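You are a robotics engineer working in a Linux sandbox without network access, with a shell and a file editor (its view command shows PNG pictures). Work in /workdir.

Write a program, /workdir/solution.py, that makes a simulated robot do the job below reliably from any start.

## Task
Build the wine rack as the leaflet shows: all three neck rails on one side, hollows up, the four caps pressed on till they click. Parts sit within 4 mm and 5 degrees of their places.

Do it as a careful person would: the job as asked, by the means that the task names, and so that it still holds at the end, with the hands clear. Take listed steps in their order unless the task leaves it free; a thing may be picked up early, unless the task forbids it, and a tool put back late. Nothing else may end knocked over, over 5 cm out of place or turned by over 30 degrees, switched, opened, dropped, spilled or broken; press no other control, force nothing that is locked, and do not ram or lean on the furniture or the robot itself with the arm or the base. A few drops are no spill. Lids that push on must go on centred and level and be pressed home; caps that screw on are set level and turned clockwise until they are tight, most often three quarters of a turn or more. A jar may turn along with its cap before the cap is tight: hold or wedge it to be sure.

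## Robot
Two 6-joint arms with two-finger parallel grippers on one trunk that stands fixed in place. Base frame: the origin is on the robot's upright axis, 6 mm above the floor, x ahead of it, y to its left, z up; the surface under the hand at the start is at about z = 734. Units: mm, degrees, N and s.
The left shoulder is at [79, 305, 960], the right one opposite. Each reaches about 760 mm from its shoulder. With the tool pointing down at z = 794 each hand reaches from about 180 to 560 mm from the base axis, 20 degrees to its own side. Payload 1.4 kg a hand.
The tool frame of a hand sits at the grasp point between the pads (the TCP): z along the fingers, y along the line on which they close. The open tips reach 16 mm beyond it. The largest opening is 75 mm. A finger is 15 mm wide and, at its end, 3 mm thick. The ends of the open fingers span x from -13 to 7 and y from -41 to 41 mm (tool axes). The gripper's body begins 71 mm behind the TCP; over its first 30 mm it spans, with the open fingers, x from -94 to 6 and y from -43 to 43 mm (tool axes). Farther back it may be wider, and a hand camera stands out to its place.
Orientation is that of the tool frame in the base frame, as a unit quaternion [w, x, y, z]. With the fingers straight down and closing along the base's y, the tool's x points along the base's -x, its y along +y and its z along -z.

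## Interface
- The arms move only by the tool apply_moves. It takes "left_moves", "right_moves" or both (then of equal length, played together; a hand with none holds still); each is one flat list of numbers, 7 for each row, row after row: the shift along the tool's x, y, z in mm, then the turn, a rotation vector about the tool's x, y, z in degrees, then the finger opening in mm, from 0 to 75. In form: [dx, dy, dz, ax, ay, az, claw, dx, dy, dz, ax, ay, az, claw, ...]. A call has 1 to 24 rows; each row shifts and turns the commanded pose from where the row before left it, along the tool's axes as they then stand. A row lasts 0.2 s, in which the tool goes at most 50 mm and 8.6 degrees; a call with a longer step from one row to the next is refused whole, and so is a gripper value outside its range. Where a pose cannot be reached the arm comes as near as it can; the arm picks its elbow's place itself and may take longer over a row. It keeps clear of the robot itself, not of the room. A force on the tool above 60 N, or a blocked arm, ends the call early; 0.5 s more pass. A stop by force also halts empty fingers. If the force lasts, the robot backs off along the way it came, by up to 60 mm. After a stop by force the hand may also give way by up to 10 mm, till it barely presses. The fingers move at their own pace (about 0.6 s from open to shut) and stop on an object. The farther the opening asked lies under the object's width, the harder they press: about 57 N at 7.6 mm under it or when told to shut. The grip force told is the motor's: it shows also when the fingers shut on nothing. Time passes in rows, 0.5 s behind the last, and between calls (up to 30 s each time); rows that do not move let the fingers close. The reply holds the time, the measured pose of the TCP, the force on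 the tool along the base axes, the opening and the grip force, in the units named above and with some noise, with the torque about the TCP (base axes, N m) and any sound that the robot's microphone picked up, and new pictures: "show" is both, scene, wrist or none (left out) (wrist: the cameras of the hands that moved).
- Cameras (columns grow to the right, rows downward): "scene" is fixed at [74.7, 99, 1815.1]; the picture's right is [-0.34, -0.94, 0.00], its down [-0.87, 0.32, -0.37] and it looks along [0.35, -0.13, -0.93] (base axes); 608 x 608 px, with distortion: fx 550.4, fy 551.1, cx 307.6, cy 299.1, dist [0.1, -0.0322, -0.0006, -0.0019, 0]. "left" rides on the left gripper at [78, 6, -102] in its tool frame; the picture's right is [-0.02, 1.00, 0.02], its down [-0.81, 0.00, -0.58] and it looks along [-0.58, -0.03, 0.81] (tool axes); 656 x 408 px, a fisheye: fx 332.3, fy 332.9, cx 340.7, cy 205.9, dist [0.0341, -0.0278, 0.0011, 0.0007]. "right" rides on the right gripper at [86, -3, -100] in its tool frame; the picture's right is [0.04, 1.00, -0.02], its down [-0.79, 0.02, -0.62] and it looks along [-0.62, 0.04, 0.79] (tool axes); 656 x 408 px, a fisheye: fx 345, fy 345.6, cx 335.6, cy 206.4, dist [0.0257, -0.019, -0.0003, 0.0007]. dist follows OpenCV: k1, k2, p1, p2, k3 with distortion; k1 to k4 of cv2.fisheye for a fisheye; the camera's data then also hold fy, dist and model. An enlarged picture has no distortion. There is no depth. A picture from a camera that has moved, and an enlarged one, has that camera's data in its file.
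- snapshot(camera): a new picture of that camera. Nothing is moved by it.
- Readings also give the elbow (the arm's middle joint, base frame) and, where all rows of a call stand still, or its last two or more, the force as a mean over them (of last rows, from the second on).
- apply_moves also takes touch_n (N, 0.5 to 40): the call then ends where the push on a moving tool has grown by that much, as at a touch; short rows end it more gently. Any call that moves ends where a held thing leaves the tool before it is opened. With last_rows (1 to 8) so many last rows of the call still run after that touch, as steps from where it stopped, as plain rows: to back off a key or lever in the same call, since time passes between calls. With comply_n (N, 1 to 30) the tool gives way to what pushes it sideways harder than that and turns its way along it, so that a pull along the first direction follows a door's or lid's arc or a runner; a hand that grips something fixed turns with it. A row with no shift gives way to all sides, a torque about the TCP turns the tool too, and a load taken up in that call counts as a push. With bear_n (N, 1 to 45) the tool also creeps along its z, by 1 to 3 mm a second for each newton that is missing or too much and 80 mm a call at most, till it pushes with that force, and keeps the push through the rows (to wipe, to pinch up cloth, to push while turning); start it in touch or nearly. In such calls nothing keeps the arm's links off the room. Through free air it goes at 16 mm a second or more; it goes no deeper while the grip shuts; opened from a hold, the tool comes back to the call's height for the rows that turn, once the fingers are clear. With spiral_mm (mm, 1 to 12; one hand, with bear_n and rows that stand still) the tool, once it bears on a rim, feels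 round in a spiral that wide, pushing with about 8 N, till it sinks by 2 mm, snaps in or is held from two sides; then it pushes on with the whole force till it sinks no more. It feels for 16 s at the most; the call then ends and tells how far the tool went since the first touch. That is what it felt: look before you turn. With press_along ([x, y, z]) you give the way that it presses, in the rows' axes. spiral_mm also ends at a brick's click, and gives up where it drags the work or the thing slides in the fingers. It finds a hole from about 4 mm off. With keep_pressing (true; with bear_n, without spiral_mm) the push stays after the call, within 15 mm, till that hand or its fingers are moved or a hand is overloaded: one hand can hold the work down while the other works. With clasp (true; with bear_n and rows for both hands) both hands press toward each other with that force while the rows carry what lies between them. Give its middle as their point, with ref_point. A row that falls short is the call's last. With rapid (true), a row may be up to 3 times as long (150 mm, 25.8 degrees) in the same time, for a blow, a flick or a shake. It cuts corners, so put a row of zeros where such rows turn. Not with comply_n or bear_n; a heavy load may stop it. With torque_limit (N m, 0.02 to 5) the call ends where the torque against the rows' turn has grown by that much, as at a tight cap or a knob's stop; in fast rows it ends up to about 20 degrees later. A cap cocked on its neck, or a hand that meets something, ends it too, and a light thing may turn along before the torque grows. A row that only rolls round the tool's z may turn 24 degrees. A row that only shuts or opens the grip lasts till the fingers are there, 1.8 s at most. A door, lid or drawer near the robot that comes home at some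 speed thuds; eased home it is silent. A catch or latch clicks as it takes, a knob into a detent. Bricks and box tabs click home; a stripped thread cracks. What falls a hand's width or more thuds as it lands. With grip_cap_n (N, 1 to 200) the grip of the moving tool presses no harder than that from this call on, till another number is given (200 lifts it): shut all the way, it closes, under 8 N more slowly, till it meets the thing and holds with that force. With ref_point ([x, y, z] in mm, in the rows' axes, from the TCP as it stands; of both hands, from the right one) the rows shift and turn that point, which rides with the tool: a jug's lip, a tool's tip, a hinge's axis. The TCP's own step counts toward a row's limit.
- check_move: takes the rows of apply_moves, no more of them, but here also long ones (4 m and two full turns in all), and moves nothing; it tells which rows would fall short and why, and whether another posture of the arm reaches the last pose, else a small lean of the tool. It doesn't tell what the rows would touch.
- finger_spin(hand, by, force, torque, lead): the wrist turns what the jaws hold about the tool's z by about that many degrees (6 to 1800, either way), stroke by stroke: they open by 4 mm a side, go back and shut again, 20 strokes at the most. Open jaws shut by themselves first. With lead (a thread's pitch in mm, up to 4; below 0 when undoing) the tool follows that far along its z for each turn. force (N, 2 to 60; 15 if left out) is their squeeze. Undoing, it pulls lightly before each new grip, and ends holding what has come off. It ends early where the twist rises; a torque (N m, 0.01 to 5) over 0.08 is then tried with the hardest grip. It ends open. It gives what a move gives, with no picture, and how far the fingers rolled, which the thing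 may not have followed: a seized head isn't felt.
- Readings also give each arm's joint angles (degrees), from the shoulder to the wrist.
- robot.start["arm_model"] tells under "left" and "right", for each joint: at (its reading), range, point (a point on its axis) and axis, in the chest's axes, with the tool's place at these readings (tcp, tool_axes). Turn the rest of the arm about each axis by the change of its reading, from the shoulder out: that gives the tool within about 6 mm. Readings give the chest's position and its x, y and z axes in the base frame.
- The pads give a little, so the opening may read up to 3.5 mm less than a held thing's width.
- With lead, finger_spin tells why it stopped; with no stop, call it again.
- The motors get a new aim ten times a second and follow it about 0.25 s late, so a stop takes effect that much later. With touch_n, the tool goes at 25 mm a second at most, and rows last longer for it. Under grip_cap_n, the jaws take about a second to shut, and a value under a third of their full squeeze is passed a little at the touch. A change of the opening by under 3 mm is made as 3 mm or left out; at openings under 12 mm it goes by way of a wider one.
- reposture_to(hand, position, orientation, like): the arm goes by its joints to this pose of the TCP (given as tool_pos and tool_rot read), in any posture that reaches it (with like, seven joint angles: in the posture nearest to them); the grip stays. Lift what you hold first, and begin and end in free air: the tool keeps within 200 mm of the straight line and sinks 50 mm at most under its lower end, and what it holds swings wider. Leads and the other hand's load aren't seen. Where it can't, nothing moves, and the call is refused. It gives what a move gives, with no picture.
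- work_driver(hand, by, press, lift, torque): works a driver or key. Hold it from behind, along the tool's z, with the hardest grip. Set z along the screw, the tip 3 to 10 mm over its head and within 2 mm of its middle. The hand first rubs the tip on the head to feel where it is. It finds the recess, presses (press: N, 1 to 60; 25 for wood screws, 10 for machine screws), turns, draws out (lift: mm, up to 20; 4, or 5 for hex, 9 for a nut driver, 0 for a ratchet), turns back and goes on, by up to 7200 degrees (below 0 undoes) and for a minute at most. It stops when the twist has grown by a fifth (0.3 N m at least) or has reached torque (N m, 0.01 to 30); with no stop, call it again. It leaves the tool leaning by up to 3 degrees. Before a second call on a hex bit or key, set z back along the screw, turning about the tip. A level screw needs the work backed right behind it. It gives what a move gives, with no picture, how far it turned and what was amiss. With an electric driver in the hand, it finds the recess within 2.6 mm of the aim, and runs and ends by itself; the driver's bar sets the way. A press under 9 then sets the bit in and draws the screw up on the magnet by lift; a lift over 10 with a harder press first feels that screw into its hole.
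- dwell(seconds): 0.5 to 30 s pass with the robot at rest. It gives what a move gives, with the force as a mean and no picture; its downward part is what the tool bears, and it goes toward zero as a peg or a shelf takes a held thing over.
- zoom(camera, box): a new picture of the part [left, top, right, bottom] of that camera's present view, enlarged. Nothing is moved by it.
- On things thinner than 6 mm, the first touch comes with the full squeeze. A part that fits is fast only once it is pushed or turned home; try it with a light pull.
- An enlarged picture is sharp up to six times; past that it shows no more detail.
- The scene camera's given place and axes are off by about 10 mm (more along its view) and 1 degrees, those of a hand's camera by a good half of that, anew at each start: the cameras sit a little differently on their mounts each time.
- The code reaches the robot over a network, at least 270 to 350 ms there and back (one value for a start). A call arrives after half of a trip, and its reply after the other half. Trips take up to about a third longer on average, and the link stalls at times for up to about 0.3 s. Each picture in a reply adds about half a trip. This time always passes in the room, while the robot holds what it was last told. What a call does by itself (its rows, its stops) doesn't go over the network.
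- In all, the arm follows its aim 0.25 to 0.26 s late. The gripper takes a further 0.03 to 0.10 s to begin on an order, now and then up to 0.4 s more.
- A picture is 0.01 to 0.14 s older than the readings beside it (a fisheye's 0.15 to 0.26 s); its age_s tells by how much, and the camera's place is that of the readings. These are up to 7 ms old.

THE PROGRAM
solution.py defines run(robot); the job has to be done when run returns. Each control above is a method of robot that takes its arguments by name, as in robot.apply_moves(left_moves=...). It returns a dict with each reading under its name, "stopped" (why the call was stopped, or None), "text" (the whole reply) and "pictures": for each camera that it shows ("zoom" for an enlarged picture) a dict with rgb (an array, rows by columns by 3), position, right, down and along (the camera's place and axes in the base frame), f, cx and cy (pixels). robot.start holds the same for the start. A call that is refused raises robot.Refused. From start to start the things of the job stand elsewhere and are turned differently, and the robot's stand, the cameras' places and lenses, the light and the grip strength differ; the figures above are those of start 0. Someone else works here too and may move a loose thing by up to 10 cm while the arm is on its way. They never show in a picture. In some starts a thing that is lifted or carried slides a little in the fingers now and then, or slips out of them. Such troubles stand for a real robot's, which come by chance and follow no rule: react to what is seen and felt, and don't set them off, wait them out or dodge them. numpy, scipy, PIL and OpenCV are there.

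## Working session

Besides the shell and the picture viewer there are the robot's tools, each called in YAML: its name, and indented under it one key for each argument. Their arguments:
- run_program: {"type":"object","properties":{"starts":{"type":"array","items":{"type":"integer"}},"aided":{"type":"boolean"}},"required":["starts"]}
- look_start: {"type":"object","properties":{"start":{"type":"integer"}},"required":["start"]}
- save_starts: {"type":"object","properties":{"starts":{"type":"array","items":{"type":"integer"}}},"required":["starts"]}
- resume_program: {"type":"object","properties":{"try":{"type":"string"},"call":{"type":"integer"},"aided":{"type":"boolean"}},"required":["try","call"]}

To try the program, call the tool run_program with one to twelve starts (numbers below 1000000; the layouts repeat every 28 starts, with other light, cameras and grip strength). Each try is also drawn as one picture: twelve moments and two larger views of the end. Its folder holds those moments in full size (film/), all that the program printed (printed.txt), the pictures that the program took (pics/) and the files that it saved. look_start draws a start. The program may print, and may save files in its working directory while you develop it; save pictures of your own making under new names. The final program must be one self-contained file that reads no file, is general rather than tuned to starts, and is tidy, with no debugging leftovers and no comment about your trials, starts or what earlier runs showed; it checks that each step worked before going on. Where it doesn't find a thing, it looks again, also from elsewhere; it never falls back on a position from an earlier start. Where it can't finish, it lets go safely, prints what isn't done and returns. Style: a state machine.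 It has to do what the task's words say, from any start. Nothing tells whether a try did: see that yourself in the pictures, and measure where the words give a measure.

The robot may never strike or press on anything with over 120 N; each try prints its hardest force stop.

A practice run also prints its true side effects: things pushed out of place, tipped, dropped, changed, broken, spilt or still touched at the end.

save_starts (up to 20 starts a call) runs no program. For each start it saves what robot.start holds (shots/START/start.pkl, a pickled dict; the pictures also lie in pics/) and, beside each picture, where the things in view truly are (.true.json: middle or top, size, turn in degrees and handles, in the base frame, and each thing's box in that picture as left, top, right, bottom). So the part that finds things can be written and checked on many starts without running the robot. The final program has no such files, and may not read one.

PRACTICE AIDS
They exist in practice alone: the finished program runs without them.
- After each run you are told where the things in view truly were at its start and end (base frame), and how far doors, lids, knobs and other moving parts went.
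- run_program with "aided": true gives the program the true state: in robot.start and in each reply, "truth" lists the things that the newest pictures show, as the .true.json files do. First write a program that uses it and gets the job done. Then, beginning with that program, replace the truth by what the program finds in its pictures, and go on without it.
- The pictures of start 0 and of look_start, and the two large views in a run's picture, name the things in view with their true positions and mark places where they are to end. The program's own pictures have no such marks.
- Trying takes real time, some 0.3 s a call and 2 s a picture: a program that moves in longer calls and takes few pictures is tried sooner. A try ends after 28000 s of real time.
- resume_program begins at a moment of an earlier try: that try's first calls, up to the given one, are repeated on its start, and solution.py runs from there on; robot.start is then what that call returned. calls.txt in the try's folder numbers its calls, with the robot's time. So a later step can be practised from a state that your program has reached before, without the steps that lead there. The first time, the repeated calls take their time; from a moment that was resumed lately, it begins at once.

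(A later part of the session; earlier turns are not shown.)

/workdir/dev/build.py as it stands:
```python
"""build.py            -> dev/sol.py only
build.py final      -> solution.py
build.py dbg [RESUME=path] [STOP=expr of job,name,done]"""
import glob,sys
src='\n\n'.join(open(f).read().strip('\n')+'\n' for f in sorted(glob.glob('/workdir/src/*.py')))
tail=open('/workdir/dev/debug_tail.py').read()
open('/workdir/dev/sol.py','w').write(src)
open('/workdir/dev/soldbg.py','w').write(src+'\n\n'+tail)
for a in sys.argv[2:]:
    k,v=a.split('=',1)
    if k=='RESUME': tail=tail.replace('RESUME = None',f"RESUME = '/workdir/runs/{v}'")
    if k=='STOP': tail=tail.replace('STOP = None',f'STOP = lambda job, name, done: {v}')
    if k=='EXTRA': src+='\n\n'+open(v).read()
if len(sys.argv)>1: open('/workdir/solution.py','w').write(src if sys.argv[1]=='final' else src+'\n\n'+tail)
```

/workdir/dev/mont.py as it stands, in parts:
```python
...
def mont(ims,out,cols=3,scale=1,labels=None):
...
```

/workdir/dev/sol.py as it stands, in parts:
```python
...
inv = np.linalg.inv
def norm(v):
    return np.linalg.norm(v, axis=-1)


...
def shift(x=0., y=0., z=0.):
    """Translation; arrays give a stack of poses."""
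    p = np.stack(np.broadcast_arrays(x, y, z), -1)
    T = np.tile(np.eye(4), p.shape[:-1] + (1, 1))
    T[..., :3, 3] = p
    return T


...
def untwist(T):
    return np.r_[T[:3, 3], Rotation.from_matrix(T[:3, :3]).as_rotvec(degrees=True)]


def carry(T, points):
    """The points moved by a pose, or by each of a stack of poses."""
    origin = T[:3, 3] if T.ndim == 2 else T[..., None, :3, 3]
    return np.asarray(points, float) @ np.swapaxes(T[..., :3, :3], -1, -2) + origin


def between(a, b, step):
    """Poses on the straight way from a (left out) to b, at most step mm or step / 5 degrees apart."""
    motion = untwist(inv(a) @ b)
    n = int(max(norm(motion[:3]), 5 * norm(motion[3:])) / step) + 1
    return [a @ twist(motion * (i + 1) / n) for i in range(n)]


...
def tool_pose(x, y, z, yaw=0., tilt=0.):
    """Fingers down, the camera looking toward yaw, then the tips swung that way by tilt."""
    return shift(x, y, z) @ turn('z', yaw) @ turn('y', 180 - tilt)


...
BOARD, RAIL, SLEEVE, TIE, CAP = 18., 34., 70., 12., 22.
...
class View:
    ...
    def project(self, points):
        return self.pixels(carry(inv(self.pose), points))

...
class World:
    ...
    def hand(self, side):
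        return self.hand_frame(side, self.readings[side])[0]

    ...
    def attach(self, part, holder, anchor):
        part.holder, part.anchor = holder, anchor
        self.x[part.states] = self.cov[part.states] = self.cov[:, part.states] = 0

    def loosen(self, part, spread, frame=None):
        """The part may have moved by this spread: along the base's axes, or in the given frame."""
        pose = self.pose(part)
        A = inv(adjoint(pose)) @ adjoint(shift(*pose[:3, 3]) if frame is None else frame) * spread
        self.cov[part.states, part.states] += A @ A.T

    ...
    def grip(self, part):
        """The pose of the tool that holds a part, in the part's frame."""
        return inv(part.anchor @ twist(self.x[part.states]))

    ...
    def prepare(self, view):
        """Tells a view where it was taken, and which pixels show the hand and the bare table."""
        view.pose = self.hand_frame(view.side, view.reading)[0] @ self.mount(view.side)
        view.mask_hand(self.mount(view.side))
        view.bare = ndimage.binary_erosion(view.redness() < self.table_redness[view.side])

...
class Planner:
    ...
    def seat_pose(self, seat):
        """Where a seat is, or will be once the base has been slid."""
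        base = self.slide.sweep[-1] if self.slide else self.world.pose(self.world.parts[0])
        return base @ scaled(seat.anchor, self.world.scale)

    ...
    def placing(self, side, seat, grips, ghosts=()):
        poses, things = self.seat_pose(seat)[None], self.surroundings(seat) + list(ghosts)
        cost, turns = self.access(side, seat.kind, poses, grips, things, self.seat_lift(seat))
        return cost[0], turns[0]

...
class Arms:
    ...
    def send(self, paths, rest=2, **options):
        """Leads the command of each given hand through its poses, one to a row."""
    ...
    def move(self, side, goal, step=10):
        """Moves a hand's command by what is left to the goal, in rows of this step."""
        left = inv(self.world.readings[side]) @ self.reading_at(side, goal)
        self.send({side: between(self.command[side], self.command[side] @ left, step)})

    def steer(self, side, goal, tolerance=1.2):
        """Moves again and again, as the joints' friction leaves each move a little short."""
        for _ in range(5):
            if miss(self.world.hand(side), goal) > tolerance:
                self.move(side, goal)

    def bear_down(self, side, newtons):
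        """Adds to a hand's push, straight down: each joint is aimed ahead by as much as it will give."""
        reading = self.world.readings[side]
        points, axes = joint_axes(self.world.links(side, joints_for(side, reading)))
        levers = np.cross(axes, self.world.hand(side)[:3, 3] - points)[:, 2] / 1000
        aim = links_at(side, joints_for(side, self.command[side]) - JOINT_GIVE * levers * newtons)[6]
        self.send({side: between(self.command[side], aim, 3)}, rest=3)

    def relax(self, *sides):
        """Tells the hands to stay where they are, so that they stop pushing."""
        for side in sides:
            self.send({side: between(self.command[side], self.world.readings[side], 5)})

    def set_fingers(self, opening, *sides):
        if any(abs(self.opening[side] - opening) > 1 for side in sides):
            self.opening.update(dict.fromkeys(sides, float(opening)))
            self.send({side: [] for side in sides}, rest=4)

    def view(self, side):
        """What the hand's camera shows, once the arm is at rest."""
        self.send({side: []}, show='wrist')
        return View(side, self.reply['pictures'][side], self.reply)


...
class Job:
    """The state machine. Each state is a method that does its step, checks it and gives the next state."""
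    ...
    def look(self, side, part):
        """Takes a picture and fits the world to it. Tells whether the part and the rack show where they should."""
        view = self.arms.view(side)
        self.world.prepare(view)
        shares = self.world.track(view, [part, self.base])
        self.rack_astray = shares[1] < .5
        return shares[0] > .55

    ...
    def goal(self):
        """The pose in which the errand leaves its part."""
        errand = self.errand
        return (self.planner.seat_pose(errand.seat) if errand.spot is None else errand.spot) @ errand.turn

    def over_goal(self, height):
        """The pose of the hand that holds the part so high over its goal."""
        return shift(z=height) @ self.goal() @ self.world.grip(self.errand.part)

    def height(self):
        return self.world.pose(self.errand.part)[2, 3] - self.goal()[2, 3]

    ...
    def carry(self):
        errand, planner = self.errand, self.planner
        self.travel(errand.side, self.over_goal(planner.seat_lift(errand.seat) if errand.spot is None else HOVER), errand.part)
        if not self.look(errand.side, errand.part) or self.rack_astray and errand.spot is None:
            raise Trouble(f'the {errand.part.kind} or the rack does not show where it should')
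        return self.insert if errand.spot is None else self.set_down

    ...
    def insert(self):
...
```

View /workdir/v/a.png

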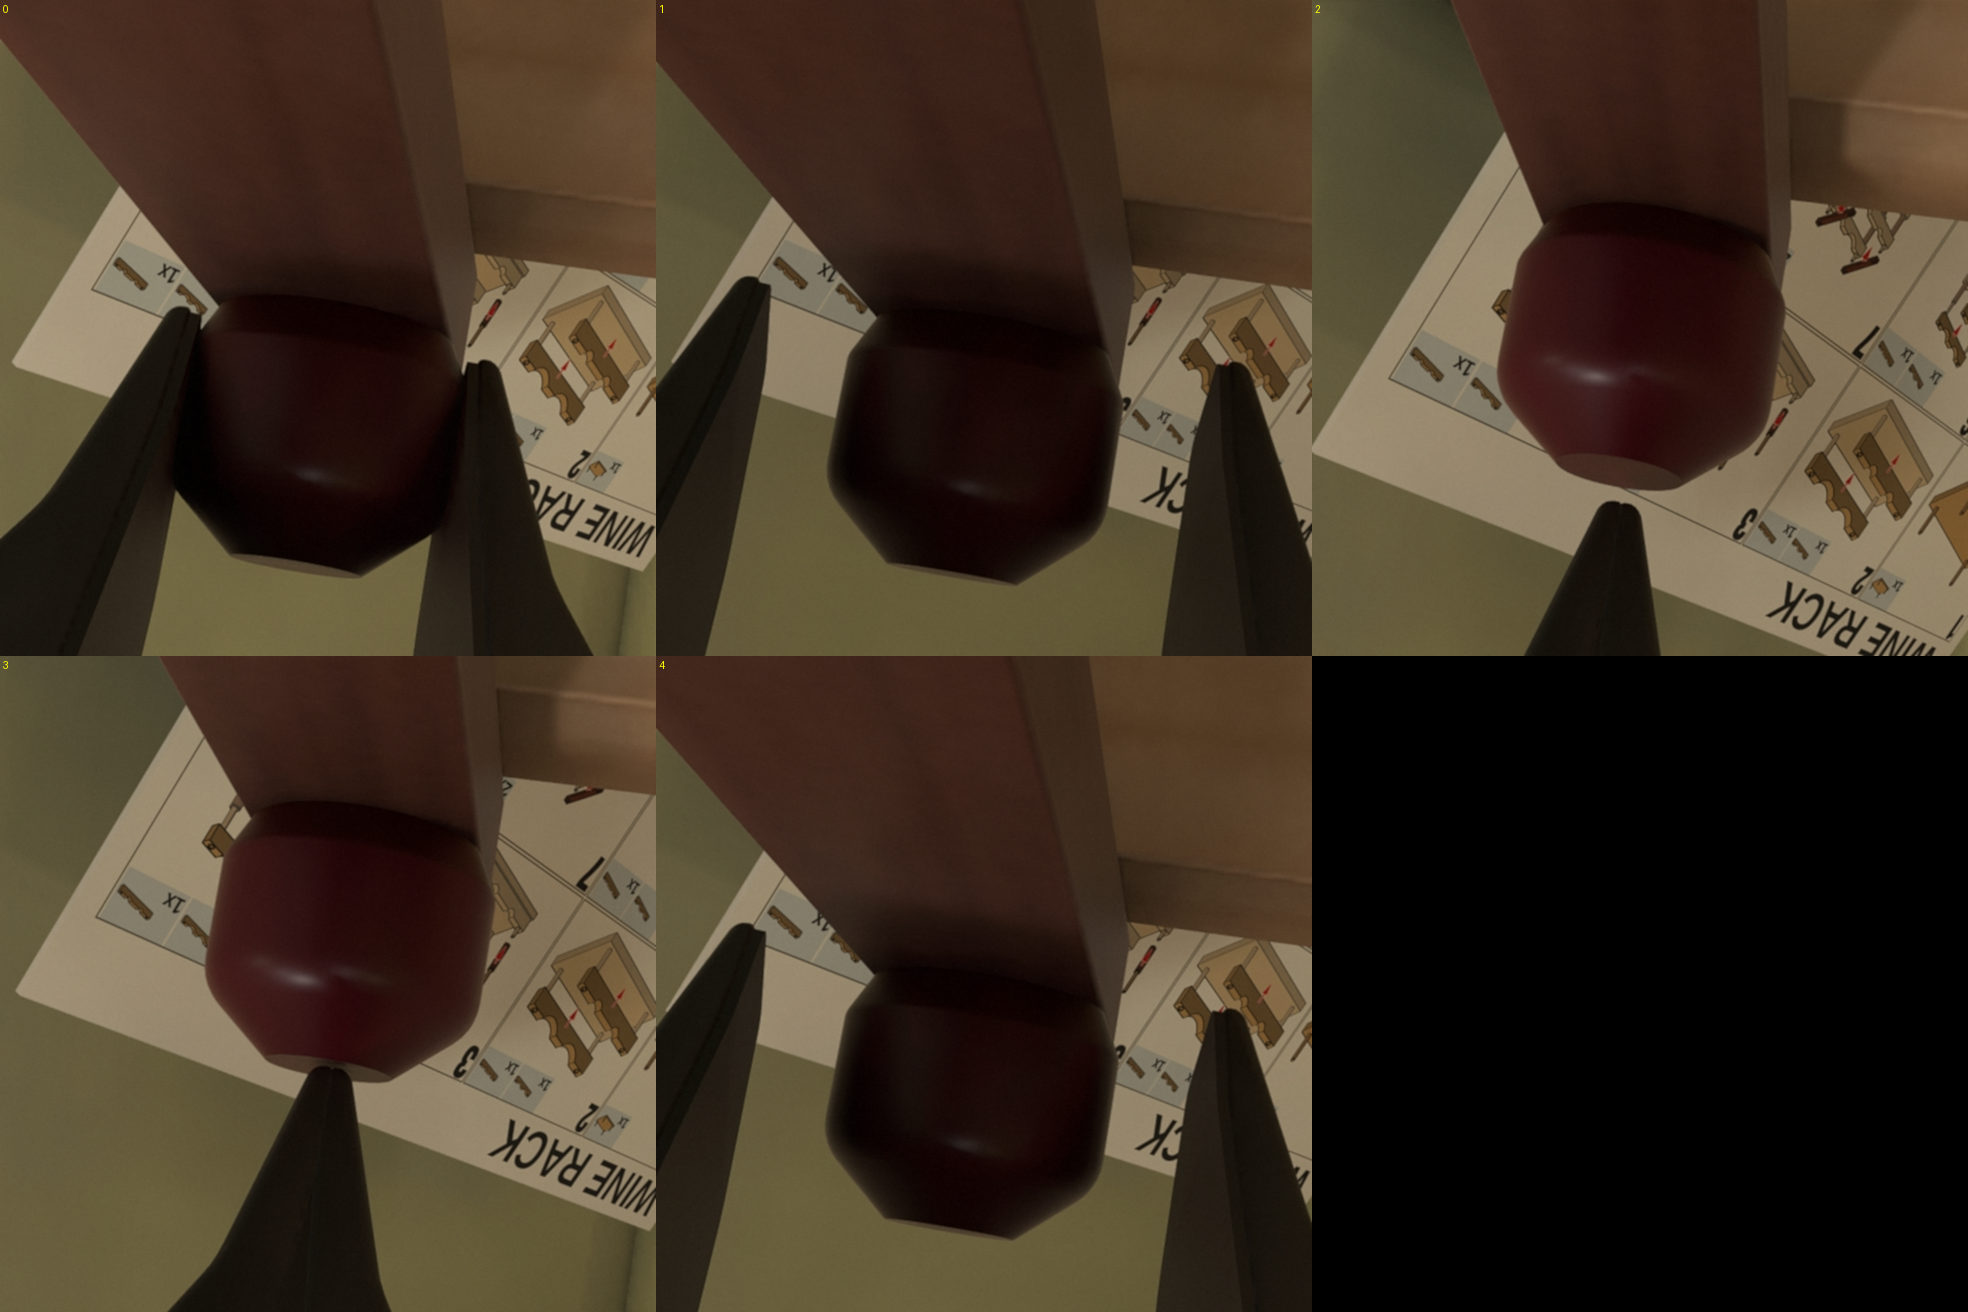

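```bash
cd /workdir/dev; cat > x2.py <<'EOF'
def _zoom(job, side, point, name, half=45):
    from PIL import Image
    v = job.arms.view(side); job.world.prepare(v)
    u, w = v.project(np.array(point, float)[None])[0]
    r = job.arms.robot.zoom(camera=side, box=[int(u - half * 1.6), int(w - half), int(u + half * 1.6), int(w + half)])
    Image.fromarray(r['pictures']['zoom']['rgb']).save(name + '.png')
def press(self):
    arms, world, side, part, seat = self.arms, self.world, self.errand.side, self.errand.part, self.errand.seat
    arms.bear_down(side, 4)
    eased = arms.command[side]
    for i, force in enumerate((0.1, 10, 20, 32)):
        print('== press', force)
        arms.bear_down(side, force)
        arms.send({side: between(arms.command[side], eased, 8)})
        print('== pull')
        for _ in range(3): arms.bear_down(side, -1.6)
        _zoom(self, side, self.goal()[:3, 3], f'z{i}', 70)
        arms.send({side: between(arms.command[side], eased, 4)})
Job.press = press
EOF
python build.py dbg RESUME=017_start9/ck0672_press.pkl EXTRA=x2.py
```

```text
(no output)
```

resume_program:
  try: "017_start9"
  call: 672

```text
start 9: the program ran to its end; ended at 1730 s after 35 calls; force stops 0; side effects: rack cap is still touched; picture: runs/019_start9/film.png
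truly, at the start (base frame, mm): wine rack base middle [427.0, 83.0, 779.0], turned -23.0 degrees; neck rail middle [373.0, 376.0, 757.0], turned -93.0 degrees; bottle rail middle [519.0, 365.0, 757.0], turned -105.0 degrees; rack upright middle [440.0, -146.0, 813.0], turned 118.0 degrees; rack upright middle [410.0, -204.0, 813.0], turned 142.0 degrees; rack upright middle [407.0, -303.0, 813.0], turned -157.0 degrees; rack upright middle [409.0, -340.0, 813.0], turned -117.0 degrees; neck rail middle [424.0, 376.0, 757.0], turned -97.0 degrees; bottle rail middle [586.0, 345.0, 757.0], turned -105.0 degrees; rack upright middle [480.0, -179.0, 813.0], turned 111.0 degrees; rack upright middle [485.0, -224.0, 813.0], turned -157.0 degrees; rack upright middle [468.0, -273.0, 813.0], turned 114.0 degrees; rack upright middle [453.0, -348.0, 813.0], turned -65.0 degrees; neck rail middle [469.0, 376.0, 757.0], turned -99.0 degrees; bottle rail middle [655.0, 314.0, 757.0], turned -98.0 degrees; side tie middle [562.0, -328.0, 746.0], turned -95.0 degrees
truly, at the end (base frame, mm): wine rack base middle [364.0, 49.0, 778.0], turned -53.0 degrees; neck rail middle [430.0, 98.0, 775.0], turned 127.0 degrees; bottle rail middle [299.0, 0.0, 882.0], turned 127.0 degrees; rack upright middle [361.0, 190.0, 858.0], turned 147.0 degrees; rack upright middle [230.0, 91.0, 858.0], turned -170.0 degrees; rack upright middle [497.0, 6.0, 964.0], turned -125.0 degrees; rack upright middle [230.0, 92.0, 964.0], turned 32.0 degrees; neck rail middle [429.0, 98.0, 988.0], turned 127.0 degrees; bottle rail middle [299.0, 0.0, 988.0], turned 127.0 degrees; rack upright middle [498.0, 6.0, 858.0], turned 118.0 degrees; rack upright middle [361.0, 190.0, 964.0], turned -127.0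 degrees; rack upright middle [367.0, -92.0, 964.0], turned -39.0 degrees; neck rail middle [430.0, 98.0, 882.0], turned 127.0 degrees; bottle rail middle [299.0, 0.0, 775.0], turned 127.0 degrees; side tie middle [432.0, -43.0, 1011.0], turned -143.0 degrees; side tie middle [296.0, 140.0, 1011.0], turned -143.0 degrees
```

```bash
cd /workdir/runs/019_start9; grep -v '^$' printed.txt | cut -c1-200; cd /workdir/dev; python - <<'EOF'
from rt import *
ims=[np.array(Image.open(f'/workdir/runs/019_start9/z{i}.png').resize((420,420))) for i in range(4)]
mont(ims,'/workdir/v/a.png',4,1,range(4))
EOF
```

```text
PRESS #672 done 16 t11 
  673 r8 gap24.9 F[-2.5 -1.8 0.7] goal[-0.8 -1.2 0.2 -0.6 0.5 0.1] 
== press 0.1
  674 r4 gap24.9 F[-3.5 -2.4 -0.4] goal[-0.9 -1.1 0.2 -0.6 0.5 0.1] 
  675 r3 gap24.9 F[-3.1 -2.5 -0.4] goal[-0.9 -1.1 0.2 -0.6 0.5 0.1] 
== pull
  676 r5 gap24.9 F[-1.9 -1.5 -1.3] goal[-1.2 -1.6 0.8 -0.6 0.5 0.1] 
  677 r5 gap24.9 F[-0.8 -0.1 -1.7] goal[-0.8 -1.5 1.8 -0.5 0.3 0.1] 
  678 r5 gap24.9 F[2.6 2.2 1.4] goal[0.6 0.1 5.4 0.1 -0.2 0.1] 
  679 r2 gap24.9 F[2.9 2.2 1.2] goal[0.6 0.1 5.4 0.1 -0.2 0.1] 
  680 2.74 times; it has an f, cx and cy of its own 
  681 r6 gap24.9 F[3.4 2.4 5.2] goal[-1.1 -0.4 0.3 -0.4 0.3 0.3] 
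== press 10
  682 r14 gap24.9 F[1.0 0.7 13.9] goal[-0.6 0.4 -4.1 -0.7 0.4 0.0] 
  683 r7 gap24.9 F[-4.7 -3.5 -1.3] goal[-0.9 -0.6 -0.1 -0.9 0.7 0.0] 
== pull
  684 r5 gap24.9 F[-3.2 -2.3 -2.1] goal[-1.3 -1.1 0.4 -0.7 0.6 0.1] 
  685 r5 gap24.9 F[2.8 1.9 1.1] goal[-1.0 -0.9 1.8 -0.4 0.4 0.0] 
  686 r5 gap24.9 F[-2.3 -1.5 -2.1] goal[1.1 1.0 6.1 0.0 -0.1 -0.2] 
  687 r2 gap24.9 F[-2.3 -1.5 -1.9] goal[1.1 1.0 6.1 0.0 -0.1 -0.1] 
  688 2.74 times; it has an f, cx and cy of its own 
  689 r6 gap24.9 F[4.8 3.0 4.2] goal[-1.4 0.2 0.1 -0.4 0.2 0.0] 
== press 20
  690 r13 gap24.9 F[1.2 1.3 15.1] goal[-1.7 -0.8 -4.4 -0.8 0.5 0.1] 
  691 r12 gap24.9 F[-1.9 -1.4 19.8] goal[0.4 0.7 -10.7 -1.2 0.7 0.2] 
  692 r11 gap24.9 F[0.9 1.1 2.3] goal[0.1 0.6 0.0 -0.4 0.2 0.1] 
== pull
  693 r5 gap24.9 F[-0.0 -0.2 0.3] goal[-1.1 -0.3 0.8 -0.6 0.4 0.1] 
  694 r5 gap24.9 F[-1.8 -1.7 -2.1] goal[-1.9 -0.0 1.9 -0.5 0.3 -0.0] 
  695 r5 gap24.9 F[2.1 1.6 0.2] goal[0.3 1.2 4.9 0.1 -0.0 0.0] 
  696 r2 gap24.9 F[2.6 2.0 0.7] goal[0.3 1.2 4.9 0.1 -0.0 0.0] 
  697 2.74 times; it has an f, cx and cy of its own 
  698 r6 gap24.9 F[0.2 0.3 2.6] goal[-1.0 -0.6 -0.1 -0.8 0.6 0.1] 
== press 32
  699 r19 gap24.9 F[1.5 0.7 19.4] goal[-2.7 -1.7 -7.4 -1.3 1.1 0.2] 
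  700 r19 gap24.9 F[1.4 0.5 32.3] goal[-0.1 1.2 -17.4 -1.6 0.9 0.2] 
  701 r15 gap24.9 F[-0.9 -0.9 0.3] goal[-1.7 0.9 -0.0 -0.6 0.4 0.4] 
== pull
  702 r5 gap24.9 F[-4.4 -3.2 -2.6] goal[-1.9 -0.8 0.3 -1.0 0.8 0.2] 
  703 r5 gap24.9 F[-4.5 -3.3 -2.9] goal[-1.5 0.3 3.0 -0.5 0.4 0.2] 
  704 r5 gap24.9 F[-0.9 -0.7 -1.6] goal[0.0 1.5 5.7 0.1 0.1 0.2] 
  705 r2 gap24.9 F[-1.5 -1.2 -1.4] goal[0.0 1.5 5.7 0.1 0.1 0.2] 
  706 2.74 times; it has an f, cx and cy of its own 
  707 r6 gap24.9 F[-0.4 -0.6 1.2] goal[-1.5 -0.5 0.0 -0.7 0.5 0.3] 
END t391 cpu2
```

View /workdir/v/a.png

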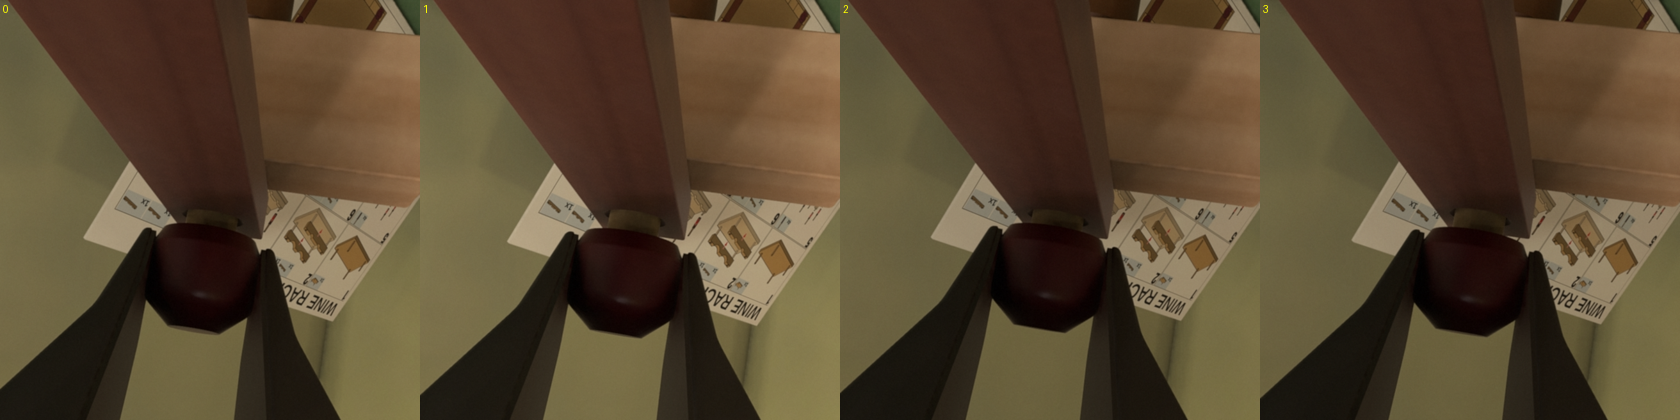

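```bash
cd /workdir/dev; cat > x2.py <<'EOF'
def _zoom(job, side, point, name, half=45):
    from PIL import Image
    v = job.arms.view(side); job.world.prepare(v)
    u, w = v.project(np.array(point, float)[None])[0]
    r = job.arms.robot.zoom(camera=side, box=[int(u - half * 1.6), int(w - half), int(u + half * 1.6), int(w + half)])
    Image.fromarray(r['pictures']['zoom']['rgb']).save(name + '.png')
def press(self):
    from PIL import Image
    arms, world, side, part, e = self.arms, self.world, self.errand.side, self.errand.part, self.errand
    arms.move(side, self.over_goal(25))
    e.seat = seat = min(self.steps[-1], key=lambda s: norm(self.planner.seat_pose(s)[:2, 3] - (368, -92)))
    g = world.grip(part)
    c, t = self.planner.placing(side, seat, g[None]); print(c); e.turn = t[0]
    self.carry(); self.insert()
    arms.bear_down(side, 3)
    arms.relax(side)
    arms.set_fingers(42, side)
    world.attach(part, self.base, seat.anchor @ self.errand.turn); world.loosen(part, (.3, .3, 2, .2, .2, .1))
    self.look(side, part); print('cap height', self.height())
    _zoom(self, side, self.goal()[:3, 3], 'z0')
    home = world.hand(side)
    R = tool_pose(0, 0, 0, 34, 12)
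    over = lambda h: shift(*self.goal()[:3, 3] + (CAP * world.scale + h) * Z) @ R @ shift(-4, 0, -16)
    arms.move(side, shift(z=35) @ world.hand(side))
    arms.set_fingers(0, side)
    arms.steer(side, over(12), 3); self.look(side, part); arms.steer(side, over(3), 2)
    eased = arms.command[side]
    try:
      for _ in range(12):
        arms.bear_down(side, 8); print('tip', untwist(inv(shift(*over(0)[:3, 3])) @ shift(*world.hand(side)[:3, 3]))[:3], 'lag', untwist(inv(arms.command[side]) @ world.readings[side]))
        if arms.clicks or arms.force(side)[2] > 50: break
    except Trouble as t: print(t)
    _zoom(self, side, self.goal()[:3, 3] + 0 * Z, 'z1')
    arms.send({side: between(arms.command[side], eased, 8)})
    arms.move(side, over(15))
    arms.set_fingers(42, side)
    arms.steer(side, shift(z=25) @ home, 4)
    arms.steer(side, home, 2); self.look(side, part); print('cap height', self.height())
    _zoom(self, side, self.goal()[:3, 3], 'z2')
    arms.set_fingers(0, side)
    for _ in range(3): arms.bear_down(side, -1.6)
    _zoom(self, side, self.goal()[:3, 3], 'z3')
Job.press = press
EOF
python build.py dbg RESUME=017_start9/ck0672_press.pkl EXTRA=x2.py; ls ../v ../pics | head -40
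```

```text
../pics:

../v:
a.png
b.png
m0.png
m1.png
m2.png
m3.png
m4.png
```

resume_program:
  try: "017_start9"
  call: 672

```text
start 9: the program ran to its end; ended at 1798 s after 47 calls; force stops 0; side effects: rack body is still touched; picture: runs/020_start9/film.png
truly, at the start (base frame, mm): wine rack base middle [427.0, 83.0, 779.0], turned -23.0 degrees; neck rail middle [373.0, 376.0, 757.0], turned -93.0 degrees; bottle rail middle [519.0, 365.0, 757.0], turned -105.0 degrees; rack upright middle [440.0, -146.0, 813.0], turned 118.0 degrees; rack upright middle [410.0, -204.0, 813.0], turned 142.0 degrees; rack upright middle [407.0, -303.0, 813.0], turned -157.0 degrees; rack upright middle [409.0, -340.0, 813.0], turned -117.0 degrees; neck rail middle [424.0, 376.0, 757.0], turned -97.0 degrees; bottle rail middle [586.0, 345.0, 757.0], turned -105.0 degrees; rack upright middle [480.0, -179.0, 813.0], turned 111.0 degrees; rack upright middle [485.0, -224.0, 813.0], turned -157.0 degrees; rack upright middle [468.0, -273.0, 813.0], turned 114.0 degrees; rack upright middle [453.0, -348.0, 813.0], turned -65.0 degrees; neck rail middle [469.0, 376.0, 757.0], turned -99.0 degrees; bottle rail middle [655.0, 314.0, 757.0], turned -98.0 degrees; side tie middle [562.0, -328.0, 746.0], turned -95.0 degrees
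truly, at the end (base frame, mm): wine rack base middle [309.0, 151.0, 778.0], turned -21.0 degrees; neck rail middle [338.0, 228.0, 775.0], turned 159.0 degrees; bottle rail middle [279.0, 72.0, 882.0], turned 159.0 degrees; rack upright middle [230.0, 266.0, 859.0], turned -179.0 degrees; rack upright middle [442.0, 180.0, 965.0], turned -101.0 degrees; rack upright middle [171.0, 109.0, 965.0], turned 56.0 degrees; neck rail middle [335.0, 219.0, 988.0], turned 159.0 degrees; bottle rail middle [277.0, 66.0, 988.0], turned 159.0 degrees; rack upright middle [444.0, 185.0, 859.0], turned 147.0 degrees; rack upright middle [229.0, 262.0, 965.0], turned -101.0 degrees; rack upright middle [386.0, 32.0, 859.0], turned 180.0 degrees; rack upright middle [384.0, 27.0, 965.0], turned -9.0 degrees; neck rail middle [337.0, 225.0, 882.0], turned 159.0 degrees; bottle rail middle [280.0, 75.0, 775.0], turned 159.0 degrees; side tie middle [412.0, 101.0, 1012.0], turned -111.0 degrees; side tie middle [199.0, 183.0, 1012.0], turned -111.0 degrees
```

```bash
cd /workdir/runs/020_start9; grep -v '^$' printed.txt | cut -c1-170; cd /workdir/dev; python - <<'EOF'
from rt import *
import os
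ims=[np.array(Image.open(f'/workdir/runs/020_start9/z{i}.png').resize((420,420))) for i in range(4) if os.path.exists(f'/workdir/runs/020_start9/z{i}.png')]
mont(ims,'/workdir/v/a.png',4,1,range(4))
EOF
```

```text
PRESS #672 done 16 t12 
  673 r5 gap24.9 F[-5.9 -4.1 -3.5] goal[-0.2 -0.2 25.3 0.0 -0.1 0.2] 
[0.7]
CARRY #673 done 16 t20 
  674 r24 gap24.9 F[2.7 2.2 2.0] goal[0.4 -0.9 23.1 -0.3 0.2 -0.1] 
  675 r2 gap24.9 F[1.9 1.7 1.7] goal[0.2 -0.8 22.9 -0.4 0.2 -0.1] 
    see base(2157,0.90)[-1.3 0.4 -0.5 0.0 0.0 -0.1] cap(91,0.91)[0.2 0.2 -0.0 0.3 -0.3 -0.0] low: s1.0203
INSERT #675 done 16 t30 
  676 r3 gap24.9 F[2.5 2.1 2.0] goal[-0.9 -0.2 19.4 -0.0 -0.1 -0.0] 
  677 r3 gap24.9 F[0.1 0.5 1.5] goal[0.3 -0.5 16.3 0.0 0.3 -0.1] 
  678 r2 gap24.9 F[0.1 0.6 1.5] goal[0.3 -0.5 16.3 0.0 0.3 -0.1] 
    see base(2209,0.87)[-0.1 -0.3 0.1 -0.0 -0.0 -0.0] cap(91,0.91)[0.1 0.1 0.0 0.0 -0.1 -0.0] low: s1.0203
  679 r3 gap24.9 F[0.6 0.6 1.9] goal[-0.3 0.2 13.9 -0.0 0.2 0.0] 
  680 r5 gap24.9 F[3.1 1.9 1.9] goal[0.2 0.9 5.1 0.2 -0.4 0.1] 
  681 r7 gap24.9 F[0.3 0.1 1.8] goal[-1.7 -0.6 1.8 -0.3 0.4 0.2] 
  682 r3 gap24.9 F[-2.7 -1.8 -2.7] goal[-1.5 -0.6 2.7 -0.4 0.3 0.2] 
  683 r4 gap41.8 F[1.7 1.1 1.2] goal[-1.6 -1.0 2.6 -0.4 0.3 0.2] 
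  684 r2 gap41.8 F[1.8 1.1 1.1] 
    see base(2644,0.85)[0.8 0.3 0.2 -0.1 0.0 0.1] cap(111,0.57)[-0.5 0.0 2.1 0.0 -0.0 0.1] low: s1.0203
    see base(2642,0.86)[0.7 0.3 0.3 -0.1 0.0 0.1] cap(112,0.57)[-0.6 -0.0 2.1 0.0 -0.1 0.1] low: s1.0203
    see base(2643,0.86)[0.6 0.3 0.3 -0.1 0.1 0.1] cap(112,0.57)[-0.7 -0.1 2.1 0.0 -0.1 0.1] low: s1.0203
    see base(2643,0.86)[0.6 0.3 0.3 -0.1 0.1 0.1] cap(112,0.57)[-0.7 -0.1 2.1 0.0 -0.1 0.1] low: s1.0203
cap height 1.9333280835165851
  685 r2 gap41.8 F[1.5 1.3 1.0] 
  686 4.43 times; it has an f, cx and cy of its own 
  687 r6 gap41.8 F[-2.8 -1.2 -2.7] 
  688 r4 gap0.0 F[-1.0 -0.9 -1.8] 
  689 r17 gap0.0 F[1.2 0.6 2.1] 
  690 r5 gap0.0 F[-3.3 -1.7 -2.6] 
  691 r4 gap0.0 F[0.8 1.0 1.4] right hand out of reach, approached as far as the arm can: row 1 (row 1: joint 4 at its end (1 is at the shoulder); short by 4.0 mm and 2.0
TROUBLE a pose was out of reach ['press', 'steer', 'move', 'send']
Trouble: a pose was out of reach.
RECOVER #691 done 16 t92 
  692 l3 gap38.9 F[-0.6 0.2 0.7] 
  693 r3 gap0.0 F[0.8 0.9 1.3] 
  694 r4 gap41.8 F[-1.5 -1.0 -1.4] 
CHOOSE #694 done 16 t95 
SEARCH #694 done 16 t95 
  695 r16 gap41.8 F[3.5 1.8 1.7] 
  696 r4 gap74.8 F[-1.1 -1.6 -1.1] 
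  697 r2 gap74.8 F[-1.1 -1.3 -0.9] 
    see base(2572,0.83)[1.0 0.6 -0.2 0.1 0.0 0.1] low: s1.0203
  698 r15 gap74.8 F[-0.6 -0.3 0.7] 
  699 r2 gap74.8 F[-0.0 0.0 0.8] 
    see base(1654,0.72)[0.0 0.0 -0.2 -0.1 -0.0 -0.2] low: b2(107,0.43) u14(136,0.28) s1.0203
  700 r22 gap74.8 F[5.0 -2.8 1.5] 
  701 r21 gap74.8 F[0.6 -1.9 1.4] 
  702 l17 gap38.9 F[-2.2 -0.2 -2.0] 
  703 l17 gap38.9 F[-2.6 1.4 -2.1] 
  704 l17 gap38.6 F[-0.2 -0.6 1.9] 
  705 l4 gap74.8 F[-1.6 0.1 0.6] 
  706 l2 gap74.8 F[-2.7 0.2 -1.0] 
    see base(1498,0.10)[2.5 -1.0 -0.2 0.1 0.0 0.3] low: b0(1498,0.10) b2(77,0.09) n3(362,0.03) b5(224,0.11) b6(275,0.11) u7(90,0.08) u8(78,0.17) u9(103,0.15) u12(92,0.08)
  707 l22 gap74.5 F[1.1 -2.2 -2.2] 
  708 l21 gap74.2 F[5.9 -2.7 9.9] 
  709 r15 gap74.8 F[2.4 -2.4 0.0] 
  710 r14 gap74.8 F[-2.2 0.3 -1.1] 
  711 r2 gap74.8 F[-1.8 0.0 -1.1] 
    see base(614,0.02)[-0.1 -0.0 -0.2 -0.0 0.0 0.0] low: b0(614,0.02) n1(83,0.09) b5(71,0.10) b6(247,0.04) u8(73,0.10) s1.0202
  712 r14 gap74.8 F[-2.7 -1.3 -2.1] 
  713 r14 gap74.8 F[-4.1 -2.2 -2.0] 
  714 r2 gap74.8 F[-3.7 -1.6 -1.7] 
    see base(2589,0.06)[1.5 0.7 -0.2 -0.0 0.0 0.2] low: b0(2589,0.06) n1(306,0.06) b2(304,0.11) n3(310,0.05) n4(71,0.25) b5(487,0.05) b6(560,0.04) u9(120,0.28) u14(218,0.
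  715 r22 gap74.8 F[3.0 -0.9 1.7] 
  716 r21 gap74.8 F[1.4 -2.0 1.5] 
  717 l18 gap74.8 F[-3.0 0.9 -3.0] 
  718 l18 gap74.8 F[-0.3 1.1 1.8] 
  719 l2 gap74.8 F[-0.7 1.4 1.9] 
    see base(1556,0.09)[0.0 0.1 0.2 0.0 -0.1 -0.1] low: b0(1556,0.09) n1(340,0.13) b2(207,0.09) n3(94,0.12) n4(169,0.11) b5(187,0.13) b6(193,0.19) u9(74,0.28) u12(158,0.1
TROUBLE a part is not to be seen ['search']
Trouble: a part is not to be seen.
GIVE_UP #719 done 16 t530 
REPORT #719 done 16 t530 
Not fitted: 4 x cap
END t530 cpu18
```

View /workdir/v/a.png

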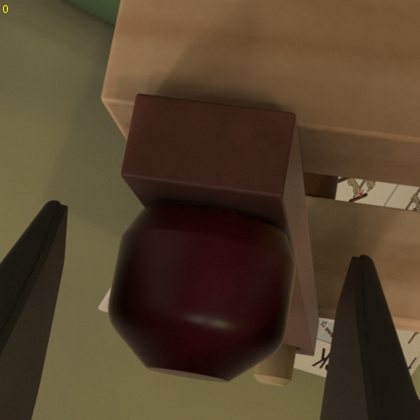

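```bash
cd /workdir/dev; sed -i 's/tool_pose(0, 0, 0, 34, 12)/tool_pose(0, 0, 0, 34, 21)/' x2.py; python build.py dbg RESUME=017_start9/ck0672_press.pkl EXTRA=x2.py 'STOP=name=="recover"'
```

```text
(no output)
```

resume_program:
  try: "017_start9"
  call: 672

```text
start 9: the program ran to its end; ended at 1736 s after 42 calls; force stops 1, the hardest at 61 N; side effects: rack cap is still touched; picture: runs/021_start9/film.png
truly, at the start (base frame, mm): wine rack base middle [427.0, 83.0, 779.0], turned -23.0 degrees; neck rail middle [373.0, 376.0, 757.0], turned -93.0 degrees; bottle rail middle [519.0, 365.0, 757.0], turned -105.0 degrees; rack upright middle [440.0, -146.0, 813.0], turned 118.0 degrees; rack upright middle [410.0, -204.0, 813.0], turned 142.0 degrees; rack upright middle [407.0, -303.0, 813.0], turned -157.0 degrees; rack upright middle [409.0, -340.0, 813.0], turned -117.0 degrees; neck rail middle [424.0, 376.0, 757.0], turned -97.0 degrees; bottle rail middle [586.0, 345.0, 757.0], turned -105.0 degrees; rack upright middle [480.0, -179.0, 813.0], turned 111.0 degrees; rack upright middle [485.0, -224.0, 813.0], turned -157.0 degrees; rack upright middle [468.0, -273.0, 813.0], turned 114.0 degrees; rack upright middle [453.0, -348.0, 813.0], turned -65.0 degrees; neck rail middle [469.0, 376.0, 757.0], turned -99.0 degrees; bottle rail middle [655.0, 314.0, 757.0], turned -98.0 degrees; side tie middle [562.0, -328.0, 746.0], turned -95.0 degrees
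truly, at the end (base frame, mm): wine rack base middle [364.0, 49.0, 779.0], turned -53.0 degrees; neck rail middle [430.0, 98.0, 775.0], turned 127.0 degrees; bottle rail middle [301.0, 0.0, 882.0], turned 127.0 degrees; rack upright middle [361.0, 190.0, 858.0], turned 147.0 degrees; rack upright middle [232.0, 91.0, 858.0], turned -170.0 degrees; rack upright middle [500.0, 8.0, 964.0], turned -124.0 degrees; rack upright middle [233.0, 91.0, 965.0], turned 32.0 degrees; neck rail middle [431.0, 99.0, 988.0], turned 127.0 degrees; bottle rail middle [302.0, -1.0, 991.0], turned 127.0 degrees; rack upright middle [499.0, 7.0, 858.0], turned 118.0 degrees; rack upright middle [362.0, 190.0, 964.0], turned -127.0 degrees; rack upright middle [370.0, -91.0, 858.0], turned 147.0 degrees; rack upright middle [371.0, -91.0, 969.0], turned -39.0 degrees; neck rail middle [431.0, 98.0, 882.0], turned 127.0 degrees; bottle rail middle [299.0, 0.0, 775.0], turned 127.0 degrees; side tie middle [436.0, -42.0, 1017.0], turned -142.0 degrees
```

```bash
cd /workdir/runs/021_start9; grep -v '^$' printed.txt | cut -c1-170 | tail -52; cd /workdir/dev; python - <<'EOF'
from rt import *
import os
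ims=[np.array(Image.open(f'/workdir/runs/021_start9/z{i}.png').resize((480,480))) for i in range(4) if os.path.exists(f'/workdir/runs/021_start9/z{i}.png')]
mont(ims,'/workdir/v/a.png',4,1,range(4))
EOF
```

```text
    see base(2642,0.86)[1.0 0.3 0.2 -0.0 0.0 0.1] cap(111,0.71)[-0.6 0.2 2.1 0.0 -0.0 0.1] low: s1.0203
    see base(2642,0.86)[0.9 0.3 0.2 -0.0 0.0 0.1] cap(111,0.71)[-0.7 0.1 2.1 0.0 -0.0 0.1] low: s1.0203
    see base(2646,0.86)[0.8 0.4 0.2 -0.1 0.1 0.1] cap(111,0.63)[-0.7 0.1 2.1 0.0 -0.1 0.1] low: s1.0203
    see base(2647,0.86)[0.8 0.4 0.2 -0.1 0.1 0.1] cap(111,0.63)[-0.7 0.1 2.1 0.0 -0.1 0.1] low: s1.0203
cap height 1.9216017865644517
  685 r2 gap41.8 F[1.9 1.1 1.1] 
  686 4.43 times; it has an f, cx and cy of its own 
  687 r6 gap41.8 F[-3.3 -1.9 -3.4] 
  688 r4 gap0.0 F[-0.3 -0.5 -1.1] 
  689 r13 gap0.0 F[-3.9 -1.8 -3.1] 
  690 r2 gap0.0 F[-3.0 -1.1 -2.7] 
    see base(2737,0.90)[-1.0 -0.1 -0.1 0.0 -0.0 -0.2] cap(105,0.49)[0.4 -0.8 -0.2 0.0 0.0 -0.2] low: c18(105,0.49) s1.0203
    see base(2737,0.90)[-0.9 -0.1 -0.1 0.0 -0.0 -0.2] cap(104,0.49)[0.5 -0.7 -0.2 0.0 0.1 -0.2] low: c18(104,0.49) s1.0203
    see base(2737,0.90)[-0.9 -0.1 -0.2 0.0 -0.1 -0.2] cap(104,0.54)[0.5 -0.7 -0.3 0.0 0.1 -0.2] low: s1.0203
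    see base(2737,0.90)[-0.9 -0.1 -0.2 0.0 -0.1 -0.2] cap(104,0.54)[0.5 -0.7 -0.3 0.0 0.1 -0.2] low: s1.0203
  691 r3 gap0.0 F[1.6 1.7 0.7] 
  692 r8 gap0.0 F[1.9 1.4 11.6] 
tip [-0.1  0.9  0.2] lag [-7.3 -0.8 -4.5  0.1 -2.0  0.2]
  693 r8 gap0.0 F[0.8 1.0 18.0] heard: snap 
tip [-0.0  1.0 -2.1] lag [-14.2  -0.9  -7.7   0.2  -4.2   0.2]
  694 r8 gap0.0 F[-0.3 -0.5 22.8] 
tip [-0.9  0.5 -6.4] lag [-19.3  -0.9  -9.5   0.3  -5.9   0.2]
  695 r7 gap0.0 F[0.4 0.3 29.8] 
tip [-0.9  0.2 -9.4] lag [-25.0  -1.4 -12.5   0.3  -7.6   0.1]
  696 r7 gap0.0 F[-0.2 -0.0 38.4] 
tip [ -0.0   1.3 -10.6] lag [-31.9  -1.2 -16.9   0.5 -10.1  -0.1]
  697 r7 gap0.0 F[-4.6 -3.1 44.0] 
tip [  0.6   1.9 -11.8] lag [-38.3  -1.3 -21.9   0.5 -12.2  -0.1]
  698 r7 gap0.0 F[0.9 0.3 3.2] stops so far: 1, the hardest at 61 N stopped in row 5 (right hand): the force on the tool passed its limit at 61 N (the readings are from a
stopped in row 5 (right hand): the force on the tool passed its limit at 61 N (the readings are from after the stop); the commanded pose is now the measured one
  699 r2 gap0.0 F[-0.7 -0.2 2.7] stops so far: 1, the hardest at 61 N 
  700 4.37 times; it has an f, cx and cy of its own 
  701 r4 gap0.0 F[-2.1 -1.7 -3.1] stops so far: 1, the hardest at 61 N 
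  702 r4 gap0.0 F[-3.2 -1.9 -3.2] stops so far: 1, the hardest at 61 N 
  703 r4 gap42.0 F[-2.1 -1.2 -2.1] stops so far: 1, the hardest at 61 N 
  704 r13 gap42.0 F[3.4 1.8 2.7] stops so far: 1, the hardest at 61 N 
  705 r5 gap42.0 F[1.3 0.5 1.9] stops so far: 1, the hardest at 61 N 
  706 r2 gap42.0 F[0.7 0.3 1.5] stops so far: 1, the hardest at 61 N 
    see base(2699,0.83)[1.1 0.0 -0.4 0.1 0.1 0.1] cap(111,0.15)[-0.5 1.3 -0.2 -0.1 -0.0 0.1] low: c18(111,0.15) s1.0202
    see base(2699,0.83)[1.0 0.1 -0.4 0.1 0.1 0.1] cap(111,0.07)[-0.6 1.3 -0.2 -0.1 -0.0 0.1] low: c18(111,0.07) s1.0202
    see base(2699,0.83)[1.0 0.1 -0.4 0.1 0.1 0.1] cap(111,0.07)[-0.5 1.3 -0.1 -0.1 -0.0 0.1] low: c18(111,0.07) s1.0202
    see base(2699,0.83)[1.0 0.1 -0.4 0.1 0.1 0.1] cap(111,0.07)[-0.5 1.3 -0.1 -0.1 -0.0 0.1] low: c18(111,0.07) s1.0202
cap height 1.8540532173125257
  707 r2 gap42.0 F[0.7 0.1 1.3] stops so far: 1, the hardest at 61 N 
  708 4.43 times; it has an f, cx and cy of its own 
  709 r4 gap24.9 F[2.1 1.5 2.2] stops so far: 1, the hardest at 61 N 
  710 r5 gap24.9 F[-1.2 -0.4 -2.5] stops so far: 1, the hardest at 61 N 
  711 r5 gap24.9 F[-1.3 -0.7 -2.8] stops so far: 1, the hardest at 61 N 
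  712 r5 gap24.9 F[-1.3 -0.4 -3.0] stops so far: 1, the hardest at 61 N 
  713 r2 gap24.9 F[-1.9 -0.6 -3.3] stops so far: 1, the hardest at 61 N 
  714 4.42 times; it has an f, cx and cy of its own 
END t270 cpu5
```

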